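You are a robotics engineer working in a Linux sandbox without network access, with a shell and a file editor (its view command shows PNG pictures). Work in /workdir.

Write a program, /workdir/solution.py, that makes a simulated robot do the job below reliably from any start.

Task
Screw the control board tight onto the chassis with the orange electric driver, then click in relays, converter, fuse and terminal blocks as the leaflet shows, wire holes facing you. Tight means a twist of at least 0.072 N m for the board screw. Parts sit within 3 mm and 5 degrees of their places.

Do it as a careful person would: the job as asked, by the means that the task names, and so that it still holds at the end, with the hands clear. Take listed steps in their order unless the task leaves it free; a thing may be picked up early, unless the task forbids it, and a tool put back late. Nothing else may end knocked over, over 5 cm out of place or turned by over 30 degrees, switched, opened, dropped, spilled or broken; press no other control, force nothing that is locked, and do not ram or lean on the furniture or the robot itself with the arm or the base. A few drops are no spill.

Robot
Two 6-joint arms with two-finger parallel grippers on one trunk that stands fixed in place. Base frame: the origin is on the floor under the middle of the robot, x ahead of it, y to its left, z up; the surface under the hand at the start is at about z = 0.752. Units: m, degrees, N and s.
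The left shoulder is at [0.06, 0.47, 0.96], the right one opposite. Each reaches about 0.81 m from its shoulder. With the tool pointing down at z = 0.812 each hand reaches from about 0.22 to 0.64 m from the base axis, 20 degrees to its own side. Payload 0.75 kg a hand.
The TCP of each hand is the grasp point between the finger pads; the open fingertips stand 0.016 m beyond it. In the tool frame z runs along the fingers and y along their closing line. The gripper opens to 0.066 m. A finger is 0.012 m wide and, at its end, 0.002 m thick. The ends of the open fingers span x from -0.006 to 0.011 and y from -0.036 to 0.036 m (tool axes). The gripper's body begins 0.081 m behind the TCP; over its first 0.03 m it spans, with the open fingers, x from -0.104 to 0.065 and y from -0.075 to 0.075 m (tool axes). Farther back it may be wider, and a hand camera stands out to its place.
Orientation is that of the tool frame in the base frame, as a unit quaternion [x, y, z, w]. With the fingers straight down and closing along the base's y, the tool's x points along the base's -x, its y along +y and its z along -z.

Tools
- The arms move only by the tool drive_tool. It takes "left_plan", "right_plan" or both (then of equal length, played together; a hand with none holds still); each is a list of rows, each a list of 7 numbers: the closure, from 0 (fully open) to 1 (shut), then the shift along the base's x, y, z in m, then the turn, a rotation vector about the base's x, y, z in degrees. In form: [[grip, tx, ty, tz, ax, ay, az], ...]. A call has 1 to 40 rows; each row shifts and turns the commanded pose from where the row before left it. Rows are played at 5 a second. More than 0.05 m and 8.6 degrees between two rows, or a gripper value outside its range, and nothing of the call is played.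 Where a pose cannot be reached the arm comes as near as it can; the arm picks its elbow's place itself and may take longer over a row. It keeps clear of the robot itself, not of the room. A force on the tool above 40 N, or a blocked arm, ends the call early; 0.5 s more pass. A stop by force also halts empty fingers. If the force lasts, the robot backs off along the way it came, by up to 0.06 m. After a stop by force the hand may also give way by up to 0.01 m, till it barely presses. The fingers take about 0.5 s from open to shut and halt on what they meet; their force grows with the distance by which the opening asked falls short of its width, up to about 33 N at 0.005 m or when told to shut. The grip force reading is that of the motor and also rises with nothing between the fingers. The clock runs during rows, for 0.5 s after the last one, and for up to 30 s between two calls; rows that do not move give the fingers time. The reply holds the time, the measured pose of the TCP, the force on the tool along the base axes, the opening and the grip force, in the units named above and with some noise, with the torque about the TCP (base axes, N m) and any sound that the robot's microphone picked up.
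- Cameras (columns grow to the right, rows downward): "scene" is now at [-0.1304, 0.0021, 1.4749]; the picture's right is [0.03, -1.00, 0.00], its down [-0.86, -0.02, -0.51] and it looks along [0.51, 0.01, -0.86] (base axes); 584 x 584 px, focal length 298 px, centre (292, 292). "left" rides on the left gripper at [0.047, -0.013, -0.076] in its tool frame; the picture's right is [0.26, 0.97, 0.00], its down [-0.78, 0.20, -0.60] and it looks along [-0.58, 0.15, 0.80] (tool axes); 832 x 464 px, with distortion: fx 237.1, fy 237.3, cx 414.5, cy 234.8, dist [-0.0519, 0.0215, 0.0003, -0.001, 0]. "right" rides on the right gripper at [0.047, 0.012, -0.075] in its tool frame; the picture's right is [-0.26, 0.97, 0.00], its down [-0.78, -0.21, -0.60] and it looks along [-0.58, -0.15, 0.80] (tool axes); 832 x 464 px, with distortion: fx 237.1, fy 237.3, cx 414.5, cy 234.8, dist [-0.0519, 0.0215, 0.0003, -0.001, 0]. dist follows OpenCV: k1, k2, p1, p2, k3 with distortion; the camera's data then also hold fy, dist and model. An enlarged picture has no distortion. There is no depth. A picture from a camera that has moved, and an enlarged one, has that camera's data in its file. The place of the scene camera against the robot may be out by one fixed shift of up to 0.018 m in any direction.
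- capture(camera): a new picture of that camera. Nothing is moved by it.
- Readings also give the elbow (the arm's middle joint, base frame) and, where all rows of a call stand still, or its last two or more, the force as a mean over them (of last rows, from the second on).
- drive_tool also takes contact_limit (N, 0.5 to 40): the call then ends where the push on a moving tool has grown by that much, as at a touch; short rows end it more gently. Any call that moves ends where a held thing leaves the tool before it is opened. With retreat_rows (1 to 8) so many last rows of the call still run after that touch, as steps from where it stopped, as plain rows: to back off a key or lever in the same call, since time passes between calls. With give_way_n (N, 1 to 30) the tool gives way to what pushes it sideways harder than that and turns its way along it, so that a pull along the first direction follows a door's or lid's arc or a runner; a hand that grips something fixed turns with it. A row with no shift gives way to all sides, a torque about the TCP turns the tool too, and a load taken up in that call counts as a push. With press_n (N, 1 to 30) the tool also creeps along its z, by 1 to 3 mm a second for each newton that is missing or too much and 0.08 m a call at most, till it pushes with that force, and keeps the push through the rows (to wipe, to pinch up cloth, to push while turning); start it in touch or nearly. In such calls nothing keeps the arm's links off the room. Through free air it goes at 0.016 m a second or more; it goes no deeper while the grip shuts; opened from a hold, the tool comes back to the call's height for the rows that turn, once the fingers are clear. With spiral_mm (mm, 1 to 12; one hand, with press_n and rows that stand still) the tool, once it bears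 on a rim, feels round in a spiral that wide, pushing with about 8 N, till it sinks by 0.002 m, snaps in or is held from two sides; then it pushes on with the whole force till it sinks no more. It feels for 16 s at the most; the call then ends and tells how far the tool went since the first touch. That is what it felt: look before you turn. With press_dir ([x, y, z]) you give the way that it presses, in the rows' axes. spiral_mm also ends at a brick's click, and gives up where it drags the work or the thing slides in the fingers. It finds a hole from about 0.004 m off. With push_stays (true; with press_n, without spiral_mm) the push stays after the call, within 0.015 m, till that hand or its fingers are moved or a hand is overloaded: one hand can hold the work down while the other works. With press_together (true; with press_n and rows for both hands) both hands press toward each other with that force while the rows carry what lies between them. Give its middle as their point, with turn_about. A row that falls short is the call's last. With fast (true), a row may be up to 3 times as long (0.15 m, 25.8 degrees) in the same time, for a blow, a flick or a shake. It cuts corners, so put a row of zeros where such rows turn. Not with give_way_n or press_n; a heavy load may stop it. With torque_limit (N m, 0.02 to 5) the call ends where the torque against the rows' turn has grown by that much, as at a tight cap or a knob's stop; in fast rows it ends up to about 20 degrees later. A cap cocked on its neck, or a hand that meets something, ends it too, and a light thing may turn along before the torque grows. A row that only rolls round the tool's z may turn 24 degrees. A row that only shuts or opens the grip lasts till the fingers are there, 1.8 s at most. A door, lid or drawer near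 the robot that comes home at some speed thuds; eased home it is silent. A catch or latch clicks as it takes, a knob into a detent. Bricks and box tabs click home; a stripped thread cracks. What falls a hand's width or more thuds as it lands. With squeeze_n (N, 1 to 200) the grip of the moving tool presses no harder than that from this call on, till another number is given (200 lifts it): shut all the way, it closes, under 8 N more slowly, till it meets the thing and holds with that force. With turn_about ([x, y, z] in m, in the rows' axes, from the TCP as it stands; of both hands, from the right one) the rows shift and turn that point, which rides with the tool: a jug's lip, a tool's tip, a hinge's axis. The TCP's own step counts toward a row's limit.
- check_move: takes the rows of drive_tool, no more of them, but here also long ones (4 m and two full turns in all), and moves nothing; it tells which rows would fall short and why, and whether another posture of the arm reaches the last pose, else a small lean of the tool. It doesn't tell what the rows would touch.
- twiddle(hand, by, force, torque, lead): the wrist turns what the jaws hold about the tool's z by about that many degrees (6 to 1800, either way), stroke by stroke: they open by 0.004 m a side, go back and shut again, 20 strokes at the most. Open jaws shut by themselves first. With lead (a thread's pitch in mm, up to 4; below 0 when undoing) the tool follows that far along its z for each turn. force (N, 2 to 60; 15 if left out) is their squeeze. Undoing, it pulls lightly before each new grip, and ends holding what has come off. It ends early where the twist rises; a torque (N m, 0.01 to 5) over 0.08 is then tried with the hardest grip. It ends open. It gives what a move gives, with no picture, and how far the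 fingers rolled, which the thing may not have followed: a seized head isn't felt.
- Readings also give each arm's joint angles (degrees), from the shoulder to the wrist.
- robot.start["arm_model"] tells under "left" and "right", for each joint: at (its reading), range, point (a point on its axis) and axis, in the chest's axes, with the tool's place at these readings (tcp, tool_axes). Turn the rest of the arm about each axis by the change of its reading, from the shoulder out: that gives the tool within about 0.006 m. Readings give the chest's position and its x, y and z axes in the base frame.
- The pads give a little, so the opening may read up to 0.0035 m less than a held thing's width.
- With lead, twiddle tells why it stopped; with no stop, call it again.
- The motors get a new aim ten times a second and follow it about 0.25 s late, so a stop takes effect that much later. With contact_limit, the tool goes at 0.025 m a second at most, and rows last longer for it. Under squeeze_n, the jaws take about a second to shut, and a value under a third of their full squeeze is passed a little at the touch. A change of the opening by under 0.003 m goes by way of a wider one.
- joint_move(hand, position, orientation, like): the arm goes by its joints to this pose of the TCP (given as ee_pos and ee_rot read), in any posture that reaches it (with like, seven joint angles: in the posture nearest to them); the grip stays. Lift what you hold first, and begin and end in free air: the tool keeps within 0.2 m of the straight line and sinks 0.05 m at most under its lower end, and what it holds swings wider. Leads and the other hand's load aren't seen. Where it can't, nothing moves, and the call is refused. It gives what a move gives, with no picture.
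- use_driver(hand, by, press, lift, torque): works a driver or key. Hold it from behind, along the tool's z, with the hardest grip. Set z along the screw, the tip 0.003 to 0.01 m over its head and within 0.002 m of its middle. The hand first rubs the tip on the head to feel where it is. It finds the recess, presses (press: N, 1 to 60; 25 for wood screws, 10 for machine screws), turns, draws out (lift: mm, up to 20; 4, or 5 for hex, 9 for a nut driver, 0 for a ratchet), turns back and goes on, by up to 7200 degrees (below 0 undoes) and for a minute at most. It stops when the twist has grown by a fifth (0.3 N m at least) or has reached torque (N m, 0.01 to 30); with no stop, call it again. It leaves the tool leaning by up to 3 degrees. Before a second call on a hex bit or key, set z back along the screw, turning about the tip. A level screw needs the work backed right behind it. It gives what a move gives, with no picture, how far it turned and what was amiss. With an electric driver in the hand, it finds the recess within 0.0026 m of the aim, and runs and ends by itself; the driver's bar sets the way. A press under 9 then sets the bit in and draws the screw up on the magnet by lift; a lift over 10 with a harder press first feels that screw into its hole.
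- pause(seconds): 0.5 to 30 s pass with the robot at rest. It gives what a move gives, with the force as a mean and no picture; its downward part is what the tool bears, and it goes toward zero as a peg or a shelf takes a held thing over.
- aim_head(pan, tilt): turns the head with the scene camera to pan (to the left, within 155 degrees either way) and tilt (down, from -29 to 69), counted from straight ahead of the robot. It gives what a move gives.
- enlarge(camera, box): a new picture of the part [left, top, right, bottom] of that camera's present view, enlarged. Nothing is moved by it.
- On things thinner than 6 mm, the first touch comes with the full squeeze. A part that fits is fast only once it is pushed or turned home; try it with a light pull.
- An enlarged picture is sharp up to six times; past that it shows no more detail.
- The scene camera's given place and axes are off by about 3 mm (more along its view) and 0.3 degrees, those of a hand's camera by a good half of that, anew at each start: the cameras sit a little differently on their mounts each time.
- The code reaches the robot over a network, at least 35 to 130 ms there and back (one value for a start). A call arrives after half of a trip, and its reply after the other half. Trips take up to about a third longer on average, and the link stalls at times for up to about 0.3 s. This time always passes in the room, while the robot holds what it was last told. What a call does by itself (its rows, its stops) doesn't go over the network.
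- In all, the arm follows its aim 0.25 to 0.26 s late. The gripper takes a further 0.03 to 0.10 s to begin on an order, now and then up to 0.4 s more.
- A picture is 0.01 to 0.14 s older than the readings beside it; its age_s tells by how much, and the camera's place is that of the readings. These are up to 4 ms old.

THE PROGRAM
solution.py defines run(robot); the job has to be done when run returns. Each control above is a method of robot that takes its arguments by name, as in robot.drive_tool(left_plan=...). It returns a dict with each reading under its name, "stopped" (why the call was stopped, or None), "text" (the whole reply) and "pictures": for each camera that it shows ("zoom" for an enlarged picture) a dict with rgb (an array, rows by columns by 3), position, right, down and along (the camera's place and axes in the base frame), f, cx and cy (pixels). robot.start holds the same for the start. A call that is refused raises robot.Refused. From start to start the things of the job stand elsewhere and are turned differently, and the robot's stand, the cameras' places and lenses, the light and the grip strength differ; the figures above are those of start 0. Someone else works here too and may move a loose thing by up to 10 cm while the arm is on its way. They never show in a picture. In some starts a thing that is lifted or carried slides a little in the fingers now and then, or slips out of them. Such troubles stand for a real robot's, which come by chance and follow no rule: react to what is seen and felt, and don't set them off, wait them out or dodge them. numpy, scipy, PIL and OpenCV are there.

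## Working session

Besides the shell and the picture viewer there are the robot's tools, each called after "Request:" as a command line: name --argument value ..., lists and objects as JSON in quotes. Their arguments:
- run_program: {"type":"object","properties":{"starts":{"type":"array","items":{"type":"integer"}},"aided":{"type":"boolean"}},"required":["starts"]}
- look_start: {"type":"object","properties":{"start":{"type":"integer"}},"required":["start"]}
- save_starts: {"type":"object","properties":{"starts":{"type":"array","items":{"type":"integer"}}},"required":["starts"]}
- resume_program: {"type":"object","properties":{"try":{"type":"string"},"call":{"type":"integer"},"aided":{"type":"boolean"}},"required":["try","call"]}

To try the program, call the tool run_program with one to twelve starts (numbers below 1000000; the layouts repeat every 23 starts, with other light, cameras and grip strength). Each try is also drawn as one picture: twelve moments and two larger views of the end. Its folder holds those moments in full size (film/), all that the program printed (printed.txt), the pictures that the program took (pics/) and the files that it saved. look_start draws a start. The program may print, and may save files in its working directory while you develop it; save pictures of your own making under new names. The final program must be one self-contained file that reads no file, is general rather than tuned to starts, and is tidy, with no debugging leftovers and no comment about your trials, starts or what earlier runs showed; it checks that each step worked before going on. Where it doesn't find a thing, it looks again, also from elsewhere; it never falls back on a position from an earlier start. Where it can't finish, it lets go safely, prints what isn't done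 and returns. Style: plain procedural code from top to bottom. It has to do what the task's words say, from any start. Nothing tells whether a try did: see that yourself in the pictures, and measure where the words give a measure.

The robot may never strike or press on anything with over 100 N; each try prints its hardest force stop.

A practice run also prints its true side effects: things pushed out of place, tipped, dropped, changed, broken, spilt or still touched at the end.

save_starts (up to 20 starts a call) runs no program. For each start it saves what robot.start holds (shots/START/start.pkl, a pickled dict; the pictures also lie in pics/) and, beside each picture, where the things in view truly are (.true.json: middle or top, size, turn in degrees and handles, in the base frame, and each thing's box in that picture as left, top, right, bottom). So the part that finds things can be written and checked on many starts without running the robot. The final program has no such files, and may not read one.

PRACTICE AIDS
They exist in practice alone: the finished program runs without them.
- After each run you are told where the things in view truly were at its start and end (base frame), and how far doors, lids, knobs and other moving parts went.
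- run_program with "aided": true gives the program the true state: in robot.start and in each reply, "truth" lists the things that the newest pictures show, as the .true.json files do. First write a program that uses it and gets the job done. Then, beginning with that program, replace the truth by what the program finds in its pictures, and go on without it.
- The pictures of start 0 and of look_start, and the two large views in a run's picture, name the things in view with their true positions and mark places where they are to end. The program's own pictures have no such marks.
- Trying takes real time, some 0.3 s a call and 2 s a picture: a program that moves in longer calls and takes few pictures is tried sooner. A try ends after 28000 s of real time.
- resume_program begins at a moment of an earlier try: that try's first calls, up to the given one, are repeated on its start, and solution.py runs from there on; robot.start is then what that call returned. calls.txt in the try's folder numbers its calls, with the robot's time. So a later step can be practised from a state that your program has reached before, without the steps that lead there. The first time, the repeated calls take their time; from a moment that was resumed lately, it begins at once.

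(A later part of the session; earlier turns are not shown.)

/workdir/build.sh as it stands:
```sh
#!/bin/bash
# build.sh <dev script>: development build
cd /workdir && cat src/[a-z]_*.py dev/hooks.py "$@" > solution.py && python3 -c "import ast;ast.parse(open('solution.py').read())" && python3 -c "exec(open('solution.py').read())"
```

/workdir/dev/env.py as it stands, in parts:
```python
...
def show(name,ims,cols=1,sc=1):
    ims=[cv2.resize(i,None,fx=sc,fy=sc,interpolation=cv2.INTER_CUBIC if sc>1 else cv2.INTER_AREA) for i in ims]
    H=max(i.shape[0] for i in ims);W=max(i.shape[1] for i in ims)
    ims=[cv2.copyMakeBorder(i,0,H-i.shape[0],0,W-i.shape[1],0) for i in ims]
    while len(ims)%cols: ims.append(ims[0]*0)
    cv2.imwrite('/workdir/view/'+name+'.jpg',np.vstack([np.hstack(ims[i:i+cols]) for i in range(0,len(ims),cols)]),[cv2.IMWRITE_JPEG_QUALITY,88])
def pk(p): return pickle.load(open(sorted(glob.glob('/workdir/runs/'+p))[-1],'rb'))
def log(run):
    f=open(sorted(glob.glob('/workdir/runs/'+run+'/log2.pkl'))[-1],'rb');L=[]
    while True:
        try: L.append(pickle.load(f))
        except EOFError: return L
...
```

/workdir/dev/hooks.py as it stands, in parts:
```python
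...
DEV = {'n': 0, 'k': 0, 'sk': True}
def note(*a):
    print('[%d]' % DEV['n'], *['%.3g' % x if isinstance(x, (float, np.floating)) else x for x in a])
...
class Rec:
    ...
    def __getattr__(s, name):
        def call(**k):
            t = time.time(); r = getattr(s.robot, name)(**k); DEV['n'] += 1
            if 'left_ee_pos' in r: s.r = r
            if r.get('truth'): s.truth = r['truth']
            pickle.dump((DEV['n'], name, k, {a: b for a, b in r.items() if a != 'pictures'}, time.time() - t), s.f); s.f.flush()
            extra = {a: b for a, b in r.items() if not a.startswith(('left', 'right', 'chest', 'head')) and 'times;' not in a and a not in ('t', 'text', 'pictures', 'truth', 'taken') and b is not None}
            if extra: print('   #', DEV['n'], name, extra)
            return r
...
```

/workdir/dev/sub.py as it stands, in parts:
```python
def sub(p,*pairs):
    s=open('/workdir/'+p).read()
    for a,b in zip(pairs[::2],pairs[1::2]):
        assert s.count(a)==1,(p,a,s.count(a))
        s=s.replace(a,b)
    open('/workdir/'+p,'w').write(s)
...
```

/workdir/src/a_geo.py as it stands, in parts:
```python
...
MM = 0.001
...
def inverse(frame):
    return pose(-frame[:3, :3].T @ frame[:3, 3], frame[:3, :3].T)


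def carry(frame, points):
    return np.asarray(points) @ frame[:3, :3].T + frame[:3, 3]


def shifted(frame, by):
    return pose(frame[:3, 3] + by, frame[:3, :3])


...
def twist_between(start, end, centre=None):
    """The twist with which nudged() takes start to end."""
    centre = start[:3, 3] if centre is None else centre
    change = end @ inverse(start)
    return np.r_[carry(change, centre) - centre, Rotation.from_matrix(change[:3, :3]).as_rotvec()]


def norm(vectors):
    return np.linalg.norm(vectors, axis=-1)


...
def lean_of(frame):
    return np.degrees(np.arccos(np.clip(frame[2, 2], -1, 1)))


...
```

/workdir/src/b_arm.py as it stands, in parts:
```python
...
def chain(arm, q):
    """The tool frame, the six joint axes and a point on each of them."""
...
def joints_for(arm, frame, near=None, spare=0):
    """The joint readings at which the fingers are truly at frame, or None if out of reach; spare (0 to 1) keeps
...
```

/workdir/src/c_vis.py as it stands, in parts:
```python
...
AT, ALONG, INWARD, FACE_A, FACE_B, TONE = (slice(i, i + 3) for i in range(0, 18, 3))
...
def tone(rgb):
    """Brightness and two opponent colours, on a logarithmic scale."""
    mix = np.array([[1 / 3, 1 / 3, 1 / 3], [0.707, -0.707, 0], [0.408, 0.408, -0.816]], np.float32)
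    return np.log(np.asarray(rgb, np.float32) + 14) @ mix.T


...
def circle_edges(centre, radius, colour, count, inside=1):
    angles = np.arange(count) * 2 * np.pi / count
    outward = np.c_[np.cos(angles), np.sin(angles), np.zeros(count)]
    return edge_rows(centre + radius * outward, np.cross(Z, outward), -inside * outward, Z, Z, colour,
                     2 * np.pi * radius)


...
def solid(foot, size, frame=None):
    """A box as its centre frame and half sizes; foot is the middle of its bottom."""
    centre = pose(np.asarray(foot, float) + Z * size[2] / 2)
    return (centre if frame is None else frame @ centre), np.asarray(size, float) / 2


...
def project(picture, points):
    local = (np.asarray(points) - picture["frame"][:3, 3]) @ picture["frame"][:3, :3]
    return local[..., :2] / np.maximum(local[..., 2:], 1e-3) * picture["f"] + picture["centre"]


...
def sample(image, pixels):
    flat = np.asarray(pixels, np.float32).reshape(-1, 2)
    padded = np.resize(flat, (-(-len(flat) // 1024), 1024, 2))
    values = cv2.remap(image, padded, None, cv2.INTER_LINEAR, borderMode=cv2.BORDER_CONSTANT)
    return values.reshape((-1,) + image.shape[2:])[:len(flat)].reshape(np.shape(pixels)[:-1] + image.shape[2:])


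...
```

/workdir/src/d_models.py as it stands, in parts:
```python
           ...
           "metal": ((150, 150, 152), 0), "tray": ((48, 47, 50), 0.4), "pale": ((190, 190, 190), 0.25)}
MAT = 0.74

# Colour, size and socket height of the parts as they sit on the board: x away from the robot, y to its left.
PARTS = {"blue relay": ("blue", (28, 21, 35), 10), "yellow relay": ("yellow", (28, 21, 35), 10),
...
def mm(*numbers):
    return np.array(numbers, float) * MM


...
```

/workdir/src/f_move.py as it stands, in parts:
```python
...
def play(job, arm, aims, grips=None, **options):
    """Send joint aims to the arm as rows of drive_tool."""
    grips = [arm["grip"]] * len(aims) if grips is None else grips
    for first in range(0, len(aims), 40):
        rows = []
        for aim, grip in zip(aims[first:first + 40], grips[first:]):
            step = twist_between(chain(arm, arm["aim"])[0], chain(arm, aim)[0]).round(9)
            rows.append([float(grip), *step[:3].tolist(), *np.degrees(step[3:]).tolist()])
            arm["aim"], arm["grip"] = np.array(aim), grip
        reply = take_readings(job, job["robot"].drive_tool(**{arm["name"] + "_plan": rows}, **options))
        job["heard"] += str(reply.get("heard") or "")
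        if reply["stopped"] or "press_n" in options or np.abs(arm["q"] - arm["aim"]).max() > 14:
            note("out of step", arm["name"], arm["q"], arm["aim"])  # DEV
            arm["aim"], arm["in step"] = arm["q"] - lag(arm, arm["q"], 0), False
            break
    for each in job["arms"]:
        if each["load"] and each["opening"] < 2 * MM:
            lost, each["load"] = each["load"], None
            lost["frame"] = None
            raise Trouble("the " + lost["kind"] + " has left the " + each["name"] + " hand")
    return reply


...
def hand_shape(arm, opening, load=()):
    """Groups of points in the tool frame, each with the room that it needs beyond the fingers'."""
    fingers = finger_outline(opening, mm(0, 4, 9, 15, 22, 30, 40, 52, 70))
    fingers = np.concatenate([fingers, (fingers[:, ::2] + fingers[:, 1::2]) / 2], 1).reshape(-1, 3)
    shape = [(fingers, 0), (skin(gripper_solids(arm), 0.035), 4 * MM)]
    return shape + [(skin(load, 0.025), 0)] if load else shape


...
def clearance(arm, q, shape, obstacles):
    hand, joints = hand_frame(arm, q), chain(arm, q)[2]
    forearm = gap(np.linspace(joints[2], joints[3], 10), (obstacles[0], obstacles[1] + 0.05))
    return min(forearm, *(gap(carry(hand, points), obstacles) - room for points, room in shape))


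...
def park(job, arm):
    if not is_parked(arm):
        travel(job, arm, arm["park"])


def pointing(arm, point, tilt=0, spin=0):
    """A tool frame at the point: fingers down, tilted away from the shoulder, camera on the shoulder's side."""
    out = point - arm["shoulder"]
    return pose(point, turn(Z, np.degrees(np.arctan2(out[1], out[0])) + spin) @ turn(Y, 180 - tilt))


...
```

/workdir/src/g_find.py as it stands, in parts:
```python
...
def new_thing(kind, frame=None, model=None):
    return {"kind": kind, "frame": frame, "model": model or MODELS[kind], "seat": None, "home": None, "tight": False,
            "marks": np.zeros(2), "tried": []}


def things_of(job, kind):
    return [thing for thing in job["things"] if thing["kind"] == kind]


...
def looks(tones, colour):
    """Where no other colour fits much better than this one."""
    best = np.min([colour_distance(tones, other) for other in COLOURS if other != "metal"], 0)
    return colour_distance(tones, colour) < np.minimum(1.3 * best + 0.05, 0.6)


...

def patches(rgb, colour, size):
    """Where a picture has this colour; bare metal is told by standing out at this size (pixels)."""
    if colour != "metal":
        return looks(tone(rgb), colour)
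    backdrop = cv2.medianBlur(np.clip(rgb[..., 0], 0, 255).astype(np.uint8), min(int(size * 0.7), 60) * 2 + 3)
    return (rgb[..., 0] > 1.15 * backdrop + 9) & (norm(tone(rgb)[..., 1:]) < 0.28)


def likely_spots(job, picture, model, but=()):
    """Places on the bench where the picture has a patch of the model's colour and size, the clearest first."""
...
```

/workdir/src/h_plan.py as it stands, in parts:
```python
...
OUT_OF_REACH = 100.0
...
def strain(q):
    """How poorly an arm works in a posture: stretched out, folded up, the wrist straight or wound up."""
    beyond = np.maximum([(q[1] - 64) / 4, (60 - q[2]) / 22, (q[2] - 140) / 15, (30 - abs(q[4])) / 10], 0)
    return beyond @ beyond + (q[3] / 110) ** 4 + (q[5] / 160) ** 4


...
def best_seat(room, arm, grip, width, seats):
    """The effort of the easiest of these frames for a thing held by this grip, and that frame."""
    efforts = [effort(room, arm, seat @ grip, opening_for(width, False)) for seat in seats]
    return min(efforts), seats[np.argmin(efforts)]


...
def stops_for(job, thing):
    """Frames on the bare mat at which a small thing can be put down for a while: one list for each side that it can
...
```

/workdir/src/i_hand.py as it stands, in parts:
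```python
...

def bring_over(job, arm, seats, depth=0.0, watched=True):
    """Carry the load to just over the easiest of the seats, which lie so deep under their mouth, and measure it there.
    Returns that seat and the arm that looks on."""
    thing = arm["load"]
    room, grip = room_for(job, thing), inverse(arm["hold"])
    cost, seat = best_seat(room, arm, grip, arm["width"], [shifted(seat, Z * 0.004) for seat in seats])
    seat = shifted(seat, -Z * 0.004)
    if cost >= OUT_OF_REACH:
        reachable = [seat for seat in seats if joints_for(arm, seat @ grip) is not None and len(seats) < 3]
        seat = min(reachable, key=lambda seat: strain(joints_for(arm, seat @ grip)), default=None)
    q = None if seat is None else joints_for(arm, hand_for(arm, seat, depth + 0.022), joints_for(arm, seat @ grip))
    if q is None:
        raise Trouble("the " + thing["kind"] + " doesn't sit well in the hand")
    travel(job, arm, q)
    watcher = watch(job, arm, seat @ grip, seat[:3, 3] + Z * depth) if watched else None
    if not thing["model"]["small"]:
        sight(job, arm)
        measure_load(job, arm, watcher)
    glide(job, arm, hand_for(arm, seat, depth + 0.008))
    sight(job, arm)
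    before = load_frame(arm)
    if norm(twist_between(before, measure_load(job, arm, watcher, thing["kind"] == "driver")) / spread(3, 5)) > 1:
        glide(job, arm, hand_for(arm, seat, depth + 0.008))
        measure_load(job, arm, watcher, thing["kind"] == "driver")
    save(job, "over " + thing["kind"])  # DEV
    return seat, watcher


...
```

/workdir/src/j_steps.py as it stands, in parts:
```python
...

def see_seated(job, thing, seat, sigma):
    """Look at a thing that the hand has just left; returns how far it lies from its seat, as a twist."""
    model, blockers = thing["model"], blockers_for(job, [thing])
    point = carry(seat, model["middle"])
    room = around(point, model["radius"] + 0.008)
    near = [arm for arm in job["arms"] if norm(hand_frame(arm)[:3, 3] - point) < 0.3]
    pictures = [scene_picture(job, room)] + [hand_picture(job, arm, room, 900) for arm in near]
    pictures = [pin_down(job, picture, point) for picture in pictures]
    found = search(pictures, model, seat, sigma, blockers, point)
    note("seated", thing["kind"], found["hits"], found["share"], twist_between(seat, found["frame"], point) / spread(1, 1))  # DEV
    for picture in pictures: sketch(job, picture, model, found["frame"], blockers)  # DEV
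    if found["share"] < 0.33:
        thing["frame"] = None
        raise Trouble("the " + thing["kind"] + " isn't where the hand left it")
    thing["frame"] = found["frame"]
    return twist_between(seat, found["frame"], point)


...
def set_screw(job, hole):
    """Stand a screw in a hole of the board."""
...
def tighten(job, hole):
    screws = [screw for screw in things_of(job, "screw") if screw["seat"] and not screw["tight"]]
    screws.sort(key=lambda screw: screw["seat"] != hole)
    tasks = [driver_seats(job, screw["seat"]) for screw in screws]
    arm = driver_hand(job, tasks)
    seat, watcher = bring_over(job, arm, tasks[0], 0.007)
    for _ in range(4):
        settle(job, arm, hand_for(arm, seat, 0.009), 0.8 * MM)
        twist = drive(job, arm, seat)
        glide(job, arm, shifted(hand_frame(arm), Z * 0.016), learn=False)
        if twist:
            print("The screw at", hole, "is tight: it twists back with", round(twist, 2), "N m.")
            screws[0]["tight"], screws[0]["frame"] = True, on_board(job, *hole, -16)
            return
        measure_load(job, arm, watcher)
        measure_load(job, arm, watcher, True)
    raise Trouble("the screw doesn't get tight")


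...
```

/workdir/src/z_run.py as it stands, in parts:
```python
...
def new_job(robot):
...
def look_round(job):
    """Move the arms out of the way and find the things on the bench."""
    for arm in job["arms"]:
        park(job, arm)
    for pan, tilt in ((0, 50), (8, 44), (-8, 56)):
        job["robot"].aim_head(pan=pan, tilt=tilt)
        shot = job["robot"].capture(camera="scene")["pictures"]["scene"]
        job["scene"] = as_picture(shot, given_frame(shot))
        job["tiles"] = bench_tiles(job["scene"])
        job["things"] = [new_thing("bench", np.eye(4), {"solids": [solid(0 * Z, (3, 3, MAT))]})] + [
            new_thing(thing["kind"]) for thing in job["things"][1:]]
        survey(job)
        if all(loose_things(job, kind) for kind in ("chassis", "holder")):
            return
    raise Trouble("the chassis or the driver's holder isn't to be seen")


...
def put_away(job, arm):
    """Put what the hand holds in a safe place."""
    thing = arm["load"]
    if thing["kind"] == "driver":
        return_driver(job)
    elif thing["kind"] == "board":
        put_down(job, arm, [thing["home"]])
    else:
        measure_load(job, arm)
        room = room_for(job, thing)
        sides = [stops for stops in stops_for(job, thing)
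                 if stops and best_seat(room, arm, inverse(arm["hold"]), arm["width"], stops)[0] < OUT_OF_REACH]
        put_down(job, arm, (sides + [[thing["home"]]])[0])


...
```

```bash
cd /workdir; ls runs/019_start0/job* runs/019_start2/job* runs/019_start4/job* runs/019_start17/job* | xargs -n1 | sed 's/runs\///' | tr '\n' ' '; df -h /workdir | tail -1; du -sh runs
```

```text
019_start0/job_0015_step01.pkl 019_start0/job_0025_step02.pkl 019_start0/job_0036_step03.pkl 019_start0/job_0036_step04.pkl 019_start0/job_0058_over_board.pkl 019_start0/job_0069_step05.pkl 019_start0/job_0092_over_screw.pkl 019_start0/job_0103_step06.pkl 019_start0/job_0121_over_screw.pkl 019_start0/job_0142_step07.pkl 019_start0/job_0161_over_screw.pkl 019_start0/job_0170_step08.pkl 019_start0/job_0188_over_screw.pkl 019_start0/job_0197_step09.pkl 019_start0/job_0199_end.pkl 019_start17/job_0017_step01.pkl 019_start17/job_0027_step02.pkl 019_start17/job_0038_step03.pkl 019_start17/job_0056_over_blue_relay.pkl 019_start17/job_0075_over_grey_terminal_block.pkl 019_start17/job_0078_step04.pkl 019_start17/job_0099_over_board.pkl 019_start17/job_0111_step05.pkl 019_start17/job_0126_over_screw.pkl 019_start17/job_0147_over_screw.pkl 019_start17/job_0157_step06.pkl 019_start17/job_0179_over_screw.pkl 019_start17/job_0245_step07.pkl 019_start17/job_0263_over_screw.pkl 019_start17/job_0274_step08.pkl 019_start17/job_0293_over_screw.pkl 019_start17/job_0303_step09.pkl 019_start17/job_0305_end.pkl 019_start2/job_0017_step01.pkl 019_start2/job_0027_step02.pkl 019_start2/job_0038_step03.pkl 019_start2/job_0038_step04.pkl 019_start2/job_0059_over_board.pkl 019_start2/job_0069_step05.pkl 019_start2/job_0091_over_screw.pkl 019_start2/job_0100_step06.pkl 019_start2/job_0104_trouble.pkl 019_start2/job_0139_over_screw.pkl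 019_start2/job_0148_step07.pkl 019_start2/job_0165_over_screw.pkl 019_start2/job_0174_trouble.pkl 019_start2/job_0206_over_screw.pkl 019_start2/job_0238_trouble.pkl 019_start2/job_0246_over_screw.pkl 019_start2/job_0279_over_screw.pkl 019_start2/job_0299_trouble.pkl 019_start2/job_0315_trouble.pkl 019_start2/job_0331_trouble.pkl 019_start2/job_0343_end.pkl 019_start2/job_0343_trouble.pkl 019_start4/job_0015_step01.pkl 019_start4/job_0027_step02.pkl 019_start4/job_0038_step03.pkl 019_start4/job_0038_step04.pkl 019_start4/job_0059_over_board.pkl 019_start4/job_0069_step05.pkl 019_start4/job_0089_over_screw.pkl 019_start4/job_0098_step06.pkl 019_start4/job_0116_over_screw.pkl 019_start4/job_0125_step07.pkl 019_start4/job_0146_over_screw.pkl 019_start4/job_0155_step08.pkl 019_start4/job_0159_trouble.pkl 019_start4/job_0189_over_screw.pkl 019_start4/job_0198_step09.pkl 019_start4/job_0200_end.pkl /dev/vda        252G  3.7G   78G   5% /
2.2G	runs
```

```bash
cd /workdir; cat > /tmp/a.py <<'E'
exec(open('/workdir/dev/env.py').read())
L=log('019_start2')
for n,name,k,r,t in L:
    if n in (246,247,280,296):
        print(n,name,r['text'][:900]);print()
ims=[cv2.imread(f) for f in sorted(glob.glob('runs/019_start2/sk_0174*'))+sorted(glob.glob('runs/019_start2/sk_0246*'))+sorted(glob.glob('runs/019_start2/sk_0315*'))[:1]]
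show('a',ims,3,0.75)
E
python3 /tmp/a.py; ls runs/019_start2 | grep -v -E '^(sk|job|survey)'
```

```text
246 enlarge 2.86 times; it has an f, cx and cy of its own

247 drive_tool t: 325.6
left_ee_pos: [0.3935, 0.0991, 0.8644]
left_ee_rot: [0.375, 0.875, -0.129, 0.277]
left_contact_force: [0.1, 0.1, -0.6]
left_ft_torque: [-0.04, -0.07, 0.02]
left_opening: 0.0656
left_finger_force: 0.0
left_joint angles: [48.0, 19.4, 0.0, 111.5, 0.2, 13.6, 1.4]
left_elbow: [0.164, 0.3541, 1.2229]
right_ee_pos: [0.4741, -0.2339, 0.7864]
right_ee_rot: [0.002, 0.8, 0.006, 0.601]
right_contact_force: [-3.3, -1.6, 7.2]
right_ft_torque: [0.02, 0.92, 0.27]
right_opening: 0.008
right_finger_force: 27.4
right_joint angles: [46.6, 44.2, 0.0, 122.0, 50.1, -64.5, -10.3]
right_elbow: [0.2329, -0.2869, 1.1341]
right joints allow a turn about the tool's z of: [180.0, -160.0]
chest position: [0.0001, 0.0, 0.96]
chest axes: [[1.0, 0.0, 0.0002], [0.0, 1.0, 0.0], [-0.0002, 0.0, 1.0]]
head pan, tilt: [0.1, 50.0]
stops so far: 1, the hardest at 45 N
stopped in row 6 (right hand): the force on the tool 

280 drive_tool t: 372.2
left_ee_pos: [0.2575, 0.6115, 1.0905]
left_ee_rot: [-0.298, 0.95, 0.032, 0.083]
left_contact_force: [0.8, 0.3, -0.1]
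left_ft_torque: [0.03, 0.03, -0.02]
left_opening: 0.0656
left_finger_force: 0.1
left_joint angles: [-35.2, -28.4, 0.0, 111.7, -0.5, 86.5, -0.4]
left_elbow: [-0.0138, 0.418, 1.252]
right_ee_pos: [0.2523, -0.1714, 0.7699]
right_ee_rot: [0.952, -0.274, 0.131, 0.029]
right_contact_force: [-0.8, -1.1, 3.4]
right_ft_torque: [0.16, 0.18, 0.03]
right_opening: 0.008
right_finger_force: 27.0
right_joint angles: [65.8, 25.0, 0.0, 119.5, -24.8, 39.4, -62.4]
right_elbow: [0.134, -0.3049, 1.207]
right hand out of reach, approached as far as the arm can: row 4 (row 4: the arm would meet the robot's body; short by 0.003 m and 0.0 degrees)
right joints allow a turn about the tool's z of: [0.0, 0.0]
chest position: [0.0002, 0.0, 0.96]
chest axes: [[1.0, 0.0, 0.0], [0.0, 1.0, 0.0], 

296 drive_tool t: 395.8
left_ee_pos: [0.2572, 0.6114, 1.0908]
left_ee_rot: [-0.298, 0.95, 0.032, 0.083]
left_contact_force: [0.5, -0.1, 0.4]
left_ft_torque: [-0.04, 0.0, 0.03]
left_opening: 0.0656
left_finger_force: 0.1
left_joint angles: [-35.2, -28.4, 0.0, 111.7, -0.5, 86.6, -0.4]
left_elbow: [-0.0138, 0.418, 1.252]
right_ee_pos: [0.2687, -0.1799, 0.767]
right_ee_rot: [0.413, 0.903, 0.071, -0.099]
right_contact_force: [0.3, -0.1, 2.6]
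right_ft_torque: [-0.07, 0.04, 0.04]
right_opening: 0.021
right_finger_force: 0.1
right_joint angles: [46.9, 23.6, 0.0, 122.9, 25.8, 32.0, 74.1]
right_elbow: [0.1793, -0.343, 1.211]
right joints allow a turn about the tool's z of: [100.0, -250.0]
chest position: [0.0002, 0.0, 0.96]
chest axes: [[1.0, 0.0, 0.0], [0.0, 1.0, 0.0], [0.0, 0.0, 1.0]]
head pan, tilt: [0.1, 50.0]
stops so far: 1, the hardest at 45 N

calls.txt
film
film.png
log2.pkl
out.txt
pics
printed.txt
solution.py
```

View /workdir/view/a.jpg

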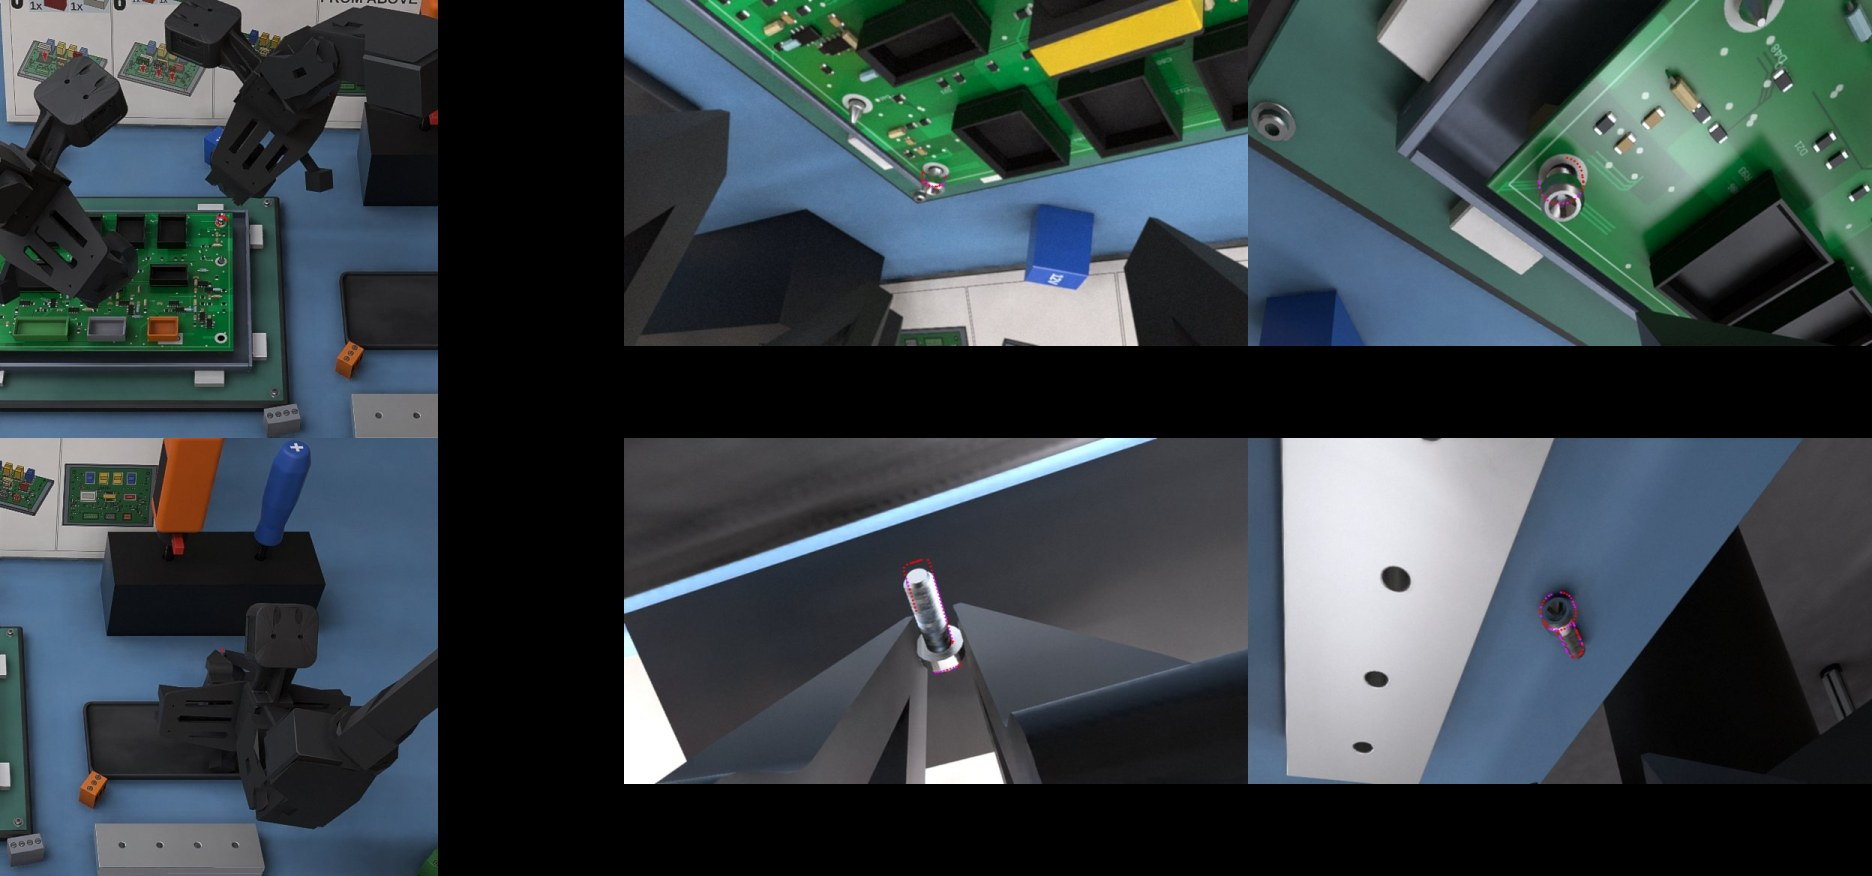

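```bash
cd /workdir; cat > dev/e14.py <<'E'

def run(robot):
    job = new_job(robot); out = []
    arm = job['arms'][1]
    park(job, job['arms'][0])
    start = chain(arm, arm['aim'])[0]
    def ok(frame):
        q = joints_for(arm, frame)
        if q is None: return 'limit', ''
        tw = twist_between(start, frame)
        r = robot.check_move(right_plan=[[0.0, *tw[:3].tolist(), *np.degrees(tw[3:]).tolist()]])
        return ('body' if 'body' in r['text'] else 'ok' if 'short' not in r['text'] else 'other'), r['text']
    first = True
    for y in (0.1, 0, -0.1, -0.17, -0.25, -0.33, -0.47):
        for z, tilt, spin in ((0.755, 0, 0), (0.755, 0, 90), (0.755, 30, 0), (0.755, 50, 0), (0.85, 30, 0)):
            res = []
            for x in np.arange(0.38, 0.16, -0.02):
                fr = pointing(arm, np.array([x, y, z]), tilt, spin)
                s, t = ok(fr)
                if first or s == 'other' and len(out) % 7 == 0: print(t[:300]); first = False
                out.append((fr, s, t)); res.append(s[0] if s != 'other' else '?')
            print(y, z, tilt, spin, ''.join(res))
    pickle.dump(out, open('probe.pkl', 'wb'))
E
./build.sh dev/e14.py
```

```text
(no output)
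```

Request:
run_program --starts '[0]' --aided true

```text
start 0: the program ran to its end; ended at 29 s after 334 calls; force stops 0; side effects: none; picture: runs/020_start0/film.png
truly, at the start (base frame, m): control board middle [0.374, 0.239, 0.775], turned -86.0 degrees; board screw middle [0.487, -0.31, 0.75], turned 18.0 degrees; board screw middle [0.313, -0.168, 0.75], turned 0.0 degrees; board screw middle [0.329, -0.235, 0.75], turned 98.0 degrees; board screw middle [0.499, -0.431, 0.75], turned 150.0 degrees; blue relay middle [0.425, 0.432, 0.757], turned 49.0 degrees; yellow relay middle [0.588, 0.327, 0.761], turned -63.0 degrees; yellow relay middle [0.499, 0.501, 0.757], turned -95.0 degrees; blue relay middle [0.273, -0.005, 0.757], turned 63.0 degrees; white converter middle [0.594, 0.108, 0.749], turned 131.0 degrees; red fuse carrier middle [0.702, 0.248, 0.753], turned -32.0 degrees; grey terminal block middle [0.561, -0.081, 0.751], turned -171.0 degrees; green terminal block middle [0.376, -0.221, 0.751], turned 4.0 degrees; orange terminal block middle [0.589, -0.192, 0.751], turned -65.0 degrees; control chassis middle [0.43, -0.05, 0.765], turned -90.0 degrees; electric cross screwdriver middle [0.574, -0.338, 0.899], turned -90.0 degrees
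truly, at the end (base frame, m): control board middle [0.374, 0.239, 0.775], turned -86.0 degrees; board screw middle [0.487, -0.31, 0.75], turned 18.0 degrees; board screw middle [0.313, -0.168, 0.75], turned 0.0 degrees; board screw middle [0.329, -0.235, 0.75], turned 98.0 degrees; board screw middle [0.499, -0.431, 0.75], turned 150.0 degrees; blue relay middle [0.425, 0.432, 0.757], turned 49.0 degrees; yellow relay middle [0.588, 0.327, 0.761], turned -63.0 degrees; yellow relay middle [0.499, 0.501, 0.757], turned -95.0 degrees; blue relay middle [0.273, -0.005, 0.757], turned 63.0 degrees; white converter middle [0.594, 0.108, 0.749], turned 131.0 degrees; red fuse carrier middle [0.702, 0.248, 0.753], turned -32.0 degrees; grey terminal block middle [0.561, -0.081, 0.751], turned -171.0 degrees; green terminal block middle [0.376, -0.221, 0.751], turned 4.0 degrees; orange terminal block middle [0.589, -0.192, 0.751], turned -65.0 degrees; control chassis middle [0.43, -0.05, 0.765], turned -90.0 degrees; electric cross screwdriver middle [0.574, -0.338, 0.899], turned -90.0 degrees
hes the last pose)
right hand would fall short: row 1 (row 1: the arm can't take that pose from this posture; short by 0.097 m and 24.0 degrees; no clear posture reaches the last pose from here)
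0 0.755 50 0 ???????????
0 0.85 30 0 ooooooooobb
-0.1 0.755 0 0 ooooooobbbb
-0.1 0.755 0 90 oooooooobbb
-0.1 0.755 30 0 ooooo?bbbbb
right hand would fall short: row 1 (row 1: the arm can't take that pose from this posture; short by 0.084 m and 20.0 degrees; another posture of the arm reaches the last pose)
-0.1 0.755 50 0 ???????????
-0.1 0.85 30 0 ooooooooobb
-0.17 0.755 0 0 ooooooobbbb
-0.17 0.755 0 90 oooooooobbb
right hand would fall short: row 1 (row 1: the arm can't take that pose from this posture; short by 0.02 m and 4.0 degrees; another posture of the arm reaches the last pose)
-0.17 0.755 30 0 oo??????bbb
right hand would fall short: row 1 (row 1: the arm can't take that pose from this posture; short by 0.096 m and 23.0 degrees; no clear posture reaches the last pose from here; it does with the tool turned by [-12.0, 9.0, 0.0] degrees about the base axes)
-0.17 0.755 50 0 ???????????
-0.17 0.85 30 0 ooooooooobb
-0.25 0.755 0 0 ooooooobbbb
-0.25 0.755 0 90 oooooooobbb
right hand would fall short: row 1 (row 1: the arm can't take that pose from this posture; short by 0.042 m and 7.0 degrees; another posture of the arm reaches the last pose)
-0.25 0.755 30 0 ?????????bb
right hand would fall short: row 1 (row 1: joint 6 at its end (1 is at the shoulder); short by 0.063 m and 12.0 degrees; no clear posture reaches the last pose from here; it does with the tool turned by [-6.0, 24.0, 16.0] degrees about the base axes)
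-0.25 0.755 50 0 ?????????ll
-0.25 0.85 30 0 ooooooooobb
-0.33 0.755 0 0 oooooooobbb
-0.33 0.755 0 90 ooooooobbbb
right hand would fall short: row 1 (row 1: the arm can't take that pose from this posture; short by 0.063 m and 7.0 degrees; another posture of the arm reaches the last pose)
-0.33 0.755 30 0 ???????llll
right hand would fall short: row 1 (row 1: joint 6 at its end (1 is at the shoulder); short by 0.046 m and 7.0 degrees; another posture of the arm reaches the last pose)
-0.33 0.755 50 0 ?????llllll
-0.33 0.85 30 0 oooooooolll
-0.47 0.755 0 0 oooooooobbl
-0.47 0.755 0 90 ooooooobbbl
-0.47 0.755 30 0 ?????llllll
right hand would fall short: row 1 (row 1: joint 6 at its end (1 is at the shoulder); short by 0.063 m and 7.0 degrees; another posture of the arm reaches the last pose)
-0.47 0.755 50 0 ???llllllll
-0.47 0.85 30 0 ooooollllll
```

```bash
cd /workdir; cat > /tmp/a.py <<'E'
exec(open('/workdir/dev/env.py').read())
job,_=pk('019_start0/job_*step01.pkl');arm=job['arms'][1]
P=pk('020_start0/probe.pkl')
prev=None
for fr,s,t in P:
    if s=='body' and prev is not None and prev[1]=='ok':
        o=[]
        for f in (prev[0],fr):
            pts=np.vstack([carry(f,p) for p,_ in hand_shape(arm,0.066)])
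            o+= [pts[:,0].min(), pts[pts[:,2]<0.80,0].min(initial=9),pts[pts[:,2]<0.86,0].min(initial=9)]
        print(fr[:3,3],round(180-lean_of(fr)),np.array(o)*1000)
    prev=(fr,s)
E
python3 /tmp/a.py; ls runs/020_start0/film | head -20
```

```text
[0.26 0.1  0.76] 30 [176.92 203.3  176.92 158.79 183.98 158.79]
[0.2  0.1  0.85] 30 [ 122.94 9000.    168.54  105.23 9000.    148.77]
[0.24 0.   0.76] 0 [177.68 200.23 177.68 157.8  180.1  157.8 ]
[0.22 0.   0.76] 0 [133.94 203.83 133.94 113.49 185.62 113.49]
[0.26 0.   0.76] 30 [173.09 202.03 173.09 154.99 182.63 154.99]
[0.2  0.   0.85] 30 [ 119.37 9000.    168.29  101.87 9000.    148.45]
[ 0.24 -0.1   0.76] 0 [177.85 200.91 177.85 157.68 180.53 157.68]
[ 0.22 -0.1   0.76] 0 [135.54 199.88 135.54 114.62 181.87 114.62]
[ 0.2  -0.1   0.85] 30 [ 114.67 9000.    168.19   97.31 9000.    148.21]
[ 0.24 -0.17  0.76] 0 [178.74 202.08 178.74 158.2  181.41 158.2 ]
[ 0.22 -0.17  0.76] 0 [137.96 196.22 137.96 116.47 178.29 116.47]
[ 0.2  -0.17  0.85] 30 [ 110.56 9000.    168.43   93.15 9000.    148.24]
[ 0.24 -0.25  0.76] 0 [181.63 205.04 181.63 160.42 183.87 160.42]
[ 0.22 -0.25  0.76] 0 [143.68 190.9  143.68 121.19 172.87 121.19]
[ 0.2  -0.25  0.85] 30 [ 104.05 9000.    169.63   87.36 9000.    148.97]
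[ 0.22 -0.33  0.76] 0 [167.12 189.94 167.12 145.02 168.12 145.02]
[ 0.24 -0.33  0.76] 0 [179.88 203.75 179.88 156.42 184.76 156.42]
[ 0.22 -0.47  0.76] 0 [174.   217.24 174.   154.   197.24 154.  ]
[ 0.24 -0.47  0.76] 0 [185.   203.24 185.   165.   183.24 165.  ]
00_0s.png
01_5s.png
02_5s.png
03_10s.png
04_10s.png
05_15s.png
06_15s.png
07_20s.png
08_20s.png
09_25s.png
10_25s.png
11_29s.png
```

View /workdir/start0/pics/000_scene.png

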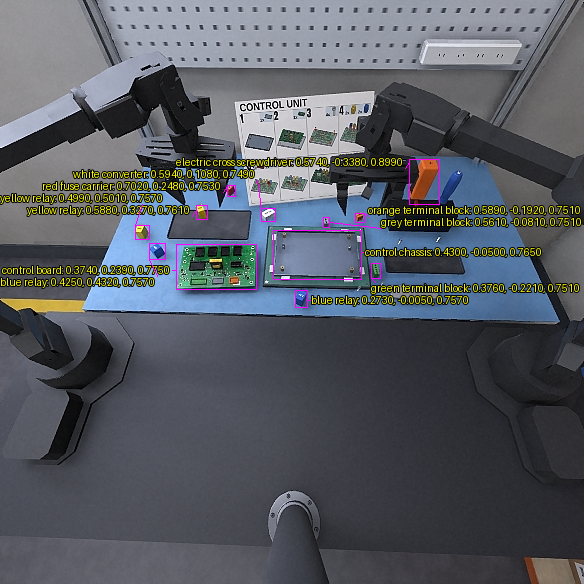

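```bash
cd /workdir; cat > /tmp/e.py <<'E'
exec(open('/workdir/dev/sub.py').read())
sub('src/d_models.py','MAT = 0.74\n','MAT = 0.74\nDECK_FRONT, DECK_TOP = 0.195, 0.828     # the plate that carries the arms\n')
sub('src/z_run.py','''        job["things"] = [new_thing("bench", np.eye(4), {"solids": [solid(0 * Z, (3, 3, MAT))]})] + [
            new_thing(thing["kind"]) for thing in job["things"][1:]]
''','''        bench = {"solids": [solid(0 * Z, (3, 3, MAT)), solid(0 * Z, (2 * DECK_FRONT, 1.3, DECK_TOP))]}
        job["things"] = [new_thing("bench", np.eye(4), bench)] + [new_thing(old["kind"]) for old in job["things"][1:]]
''','''        sides = [stops for stops in stops_for(job, thing)
                 if stops and best_seat(room, arm, inverse(arm["hold"]), arm["width"], stops)[0] < OUT_OF_REACH]
''','''        sides = [stops for stops in stops_for(job, thing) if stops and seat_for_load(room, arm, stops)[0] < OUT_OF_REACH]
''')
sub('src/f_move.py','''        if reply["stopped"] or "press_n" in options or np.abs(arm["q"] - arm["aim"]).max() > 14:''',
'''        if reply["stopped"] or "out of reach" in reply["text"] or np.abs(arm["q"] - arm["aim"]).max() > 14:''')
sub('src/i_hand.py','''def bring_over(''','''def seat_for_load(room, arm, seats):
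    """The effort of the easiest of these frames for the load as it sits in the hand, and that frame."""
    for spare in mm(4, 9):
        cost, seat = best_seat(room, arm, inverse(arm["hold"]), arm["width"], [shifted(s, Z * spare) for s in seats])
        if cost < OUT_OF_REACH:
            break
    return cost, shifted(seat, -Z * spare)


def bring_over(''','''    cost, seat = best_seat(room, arm, grip, arm["width"], [shifted(seat, Z * 0.004) for seat in seats])
    seat = shifted(seat, -Z * 0.004)
    if cost >= OUT_OF_REACH:
        reachable = [seat for seat in seats if joints_for(arm, seat @ grip) is not None and len(seats) < 3]
        seat = min(reachable, key=lambda seat: strain(joints_for(arm, seat @ grip)), default=None)
''','''    cost, seat = seat_for_load(room, arm, seats)
    if cost >= OUT_OF_REACH:
        postures = [(joints_for(arm, seat @ grip), seat) for seat in seats]
        _, seat = min([(q, seat) for q, seat in postures if q is not None
                       and clearance(arm, q, hand_shape(arm, arm["opening"]), room["obstacles"]) > -3 * MM],
                      key=lambda entry: strain(entry[0]), default=(None, None))
''')
sub('src/g_find.py','''def patches(rgb, colour, size):
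    """Where a picture has this colour; bare metal is told by standing out at this size (pixels)."""
    if colour != "metal":
        return looks(tone(rgb), colour)
    backdrop = cv2.medianBlur(np.clip(rgb[..., 0], 0, 255).astype(np.uint8), min(int(size * 0.7), 60) * 2 + 3)
    return (rgb[..., 0] > 1.15 * backdrop + 9) & (norm(tone(rgb)[..., 1:]) < 0.28)''',
'''def patches(rgb, colour, size):
    """Where a picture has this colour. Bare metal of this size (pixels) is told by being brighter than what is round
    it or, seen from close by, paler."""
    if colour != "metal":
        return looks(tone(rgb), colour)
    backdrop = cv2.medianBlur(np.clip(rgb, 0, 255).astype(np.uint8), min(int(size * 0.7), 60) * 2 + 3)
    tint, tint_round = (norm(tone(each)[..., 1:]) for each in (rgb, backdrop))
    paler = (tint < 0.7 * tint_round - 0.04) & (size > 36)
    return ((rgb[..., 0] > 1.15 * backdrop[..., 0] + 9) | paler) & (tint < 0.28)''')
sub('src/j_steps.py','''def see_seated(''','''def ring_is_whole(picture, frame):
    """Whether the white ring round the screw hole at this frame shows all round."""
    pixels = project(picture, carry(frame, circle_edges(0 * Z, 4 * MM, "white", 36)[:, AT]))
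    return np.all(sample(picture["free"], pixels) > 250) and np.ptp(tone(sample(picture["rgb"], pixels))[:, 0]) < 0.35


def see_seated(''','''    if found["share"] < 0.33:
''','''    for picture in pictures if thing["kind"] == "screw" else (): note("ring", ring_is_whole(picture, shifted(seat, Z * 0.011)))  # DEV
    mirrors = thing["kind"] == "screw" and not any(ring_is_whole(each, shifted(seat, Z * 0.011)) for each in pictures)
    if found["share"] < (0.15 if mirrors else 0.33):
''','''    screws = [screw for screw in things_of(job, "screw") if screw["seat"] and not screw["tight"]]
''','''    if not any(screw["seat"] == hole for screw in things_of(job, "screw")):
        set_screw(job, hole)
    screws = [screw for screw in things_of(job, "screw") if screw["seat"] and not screw["tight"]]
''')
sub('dev/hooks.py',"'truth', 'taken')","'truth', 'taken', 'stops so far')","            if extra: print(","            if 'out of reach' in r.get('text', ''): extra['oor'] = [l for l in r['text'].split('\\n') if 'out of reach' in l]\n            if extra: print(")
E
python3 /tmp/e.py; echo '{"resume":"019_start0/job_*step09.pkl"}' > dev/cfg.json; ./build.sh dev/full.py
cat > o.sh <<'E'
#!/bin/bash
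# o.sh run from to [extra exclude]
grep -v -E "  try |glide miss|^\[[0-9]+\] (pin|stock|marks|sight|saved over${4:+|$4})" runs/$1/out.txt | awk -v a="$2" -v b="$3" '{ if (match($0,/^\[[0-9]+\]/)) n=substr($0,2,RLENGTH-2)+0; if (n>=a && n<=b) print }' | sed -E 's/\[ +/[/g; s/ +/ /g' | cut -c1-200
E
chmod +x o.sh
```

```text
(no output)
```

Request:
resume_program --try "019_start0" --call 197 --aided true

```text
start 0: the program ran to its end; ended at 355 s after 79 calls; force stops 0; side effects: mount driver power is still touched; picture: runs/021_start0/film.png
truly, at the start (base frame, m): control board middle [0.374, 0.239, 0.775], turned -86.0 degrees; board screw middle [0.487, -0.31, 0.75], turned 18.0 degrees; board screw middle [0.313, -0.168, 0.75], turned 0.0 degrees; board screw middle [0.329, -0.235, 0.75], turned 98.0 degrees; board screw middle [0.499, -0.431, 0.75], turned 150.0 degrees; blue relay middle [0.425, 0.432, 0.757], turned 49.0 degrees; yellow relay middle [0.588, 0.327, 0.761], turned -63.0 degrees; yellow relay middle [0.499, 0.501, 0.757], turned -95.0 degrees; blue relay middle [0.273, -0.005, 0.757], turned 63.0 degrees; white converter middle [0.594, 0.108, 0.749], turned 131.0 degrees; red fuse carrier middle [0.702, 0.248, 0.753], turned -32.0 degrees; grey terminal block middle [0.561, -0.081, 0.751], turned -171.0 degrees; green terminal block middle [0.376, -0.221, 0.751], turned 4.0 degrees; orange terminal block middle [0.589, -0.192, 0.751], turned -65.0 degrees; control chassis middle [0.43, -0.05, 0.765], turned -90.0 degrees; electric cross screwdriver middle [0.574, -0.338, 0.899], turned -90.0 degrees
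truly, at the end (base frame, m): control board middle [0.43, -0.05, 0.785], turned -90.0 degrees; board screw middle [0.367, 0.05, 0.77], turned 44.0 degrees; board screw middle [0.367, -0.15, 0.77], turned -150.0 degrees; board screw middle [0.493, 0.05, 0.77], turned 99.0 degrees; board screw middle [0.493, -0.15, 0.77], turned 31.0 degrees; blue relay middle [0.425, 0.432, 0.757], turned 49.0 degrees; yellow relay middle [0.588, 0.327, 0.761], turned -63.0 degrees; yellow relay middle [0.499, 0.501, 0.757], turned -95.0 degrees; blue relay middle [0.273, -0.005, 0.757], turned 63.0 degrees; white converter middle [0.594, 0.108, 0.749], turned 131.0 degrees; red fuse carrier middle [0.702, 0.248, 0.753], turned -32.0 degrees; grey terminal block middle [0.561, -0.081, 0.751], turned -171.0 degrees; green terminal block middle [0.376, -0.221, 0.751], turned 4.0 degrees; electric cross screwdriver middle [0.368, -0.15, 0.943], turned -110.0 degrees; electric cross screwdriver shaft middle [0.37, -0.156, 0.84], turned to -9420.4 degrees (shut 0.0, open 360.0); control chassis middle [0.43, -0.05, 0.765], turned -90.0 degrees
truly, parts that move: electric cross screwdriver shaft turns from 0 (shut) to 360 (open) degrees: -0 at the start, -9420.4 to -0 on the way, -9420.4 at the end; way bar (green end pushed in: it drives in; red: o slides from -5 (shut) to 5 (open) mm: 5 at the start, 5 to 5 on the way, 5 at the end
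done 9 of 23
While trying to tighten the screw at (-63, -100): the screw doesn't get tight
While trying to tighten the screw at (-63, -100): the hands can't pass the driver on
While trying to tighten the screw at (-63, -100): the hands can't pass the driver on
While trying to tighten the screw at (-63, -100): the hands can't pass the driver on
While trying to tighten the screw at (-63, -100): the hands can't pass the driver on
While trying to tighten the screw at (-63, -100): the hands can't pass the driver on
While clearing the right hand: the hands can't pass the driver on
While clearing the right hand: the hands can't pass the driver on
```

```bash
cd /workdir; ./o.sh 021_start0 197 245 "push 7"; cat > /tmp/a.py <<'E'
exec(open('/workdir/dev/env.py').read())
fs=sorted(glob.glob('runs/021_start0/sk_*'));print([f[-12:-4] for f in fs])
E
python3 /tmp/a.py
```

```text
[197] STEP 9 tighten the screw at (-63, -100)
[197] driver plan right 2.77 [0. 0. 0.2] 45 [np.float64(0.4), np.float64(0.3), np.float64(0.3), np.float64(0.3)]
[201] close driver 115 124 1.23 [0.94 1.04 -0.67 1.05 0.2 0.19]
[203] near 232 0.947 0.992 [-0.09 -0.15 -0.05 -0.18 -0.04 0.04]
[205] opening 41.6 42 [-0.19 0.05 0.23 -0.04 -0.3 -0.09]
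[211] load 277 0.703 [1.36 -0.05 -0.63 -0.43 0.84 0.03] tip [3.39 1.07 -2.66]
[215] load 114 0.483 [-0.9 0.29 -1.03 -0.9 0.26 1.72] tip [-0.41 6.65 -1.74]
[218] load 106 0.457 [-1.01 -0.19 -0.49 0.08 -0.19 0.52] tip [-1.54 0.89 -0.01]
[220] push 3 [-1.52 -1.95 -3.46 -0.25 0.17 -0.01] [-0.2 0.1 -1.8]
[221] drive 1.73 [-0.35, 0.23, 0.03]
[222] drive 1.79 [-0.3, 0.33, 0.05]
[223] drive 1.71 [-0.37, 0.21, -0.01]
[224] drive 1.75 [-0.31, 0.21, -0.05]
[225] drive 1.71 [-0.16, 0.2, -0.04]
[229] load 287 0.702 [1.82 -0.45 1.58 0.5 2.23 -1.52] tip [7.1 -5.32 -3.85]
[231] load 89 0.377 [-1.34 0.15 -0.26 -0.43 1.23 0.78] tip [1.37 3.12 -3.45]
[234] push 3 [0.92 -1.46 -1.9 -0.3 -0.1 0.11] [0.6 0.1 0.6]
[235] drive 0.45 [-0.41, 0.13, 0.05]
[236] drive 0.405 [-0.37, 0.05, -0.01]
[237] drive 0.684 [-0.39, -0.11, -0.07]
[238] drive 0.572 [-0.41, 0.07, -0.05]
[239] drive 0.445 [-0.39, -0.04, -0.05]
[240] drive 0.528 [-0.17, -0.08, -0.05]
[244] load 271 0.686 [1.39 -0.1 -0. 0.48 1.03 -1.04] tip [3.73 -3.84 -2.62]
['0199_001', '0201_002', '0201_003', '0203_004', '0208_005', '0211_006', '0211_007', '0211_008', '0213_009', '0215_010', '0215_011', '0218_012', '0218_013', '0229_014', '0229_015', '0229_016', '0231_017', '0231_018', '0244_019', '0244_020', '0244_021', '0246_022', '0246_023', '0259_024', '0259_025', '0259_026', '0261_027', '0261_028', '0273_029', '0273_030', '0273_031', '0275_032', '0275_033']
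```

```bash
cd /workdir; cat > sk.py <<'E'
import sys,glob,cv2,numpy as np
# sk.py run cols scale pat...
exec(open('/workdir/dev/env.py').read())
run,cols,sc=sys.argv[1],int(sys.argv[2]),float(sys.argv[3])
fs=[f for p in sys.argv[4:] for f in sorted(glob.glob('runs/%s/%s*.jpg'%(run,p if p[0].isalpha() else 'sk_'+p.zfill(4))))]
print([f.split('/')[-1][:-4] for f in fs]);show('a',[cv2.imread(f) for f in fs],cols,sc)
E
python3 sk.py 021_start0 3 0.8 211 215 0218_013
```

```text
['sk_0211_006', 'sk_0211_007', 'sk_0211_008', 'sk_0215_010', 'sk_0215_011', 'sk_0218_013']
```

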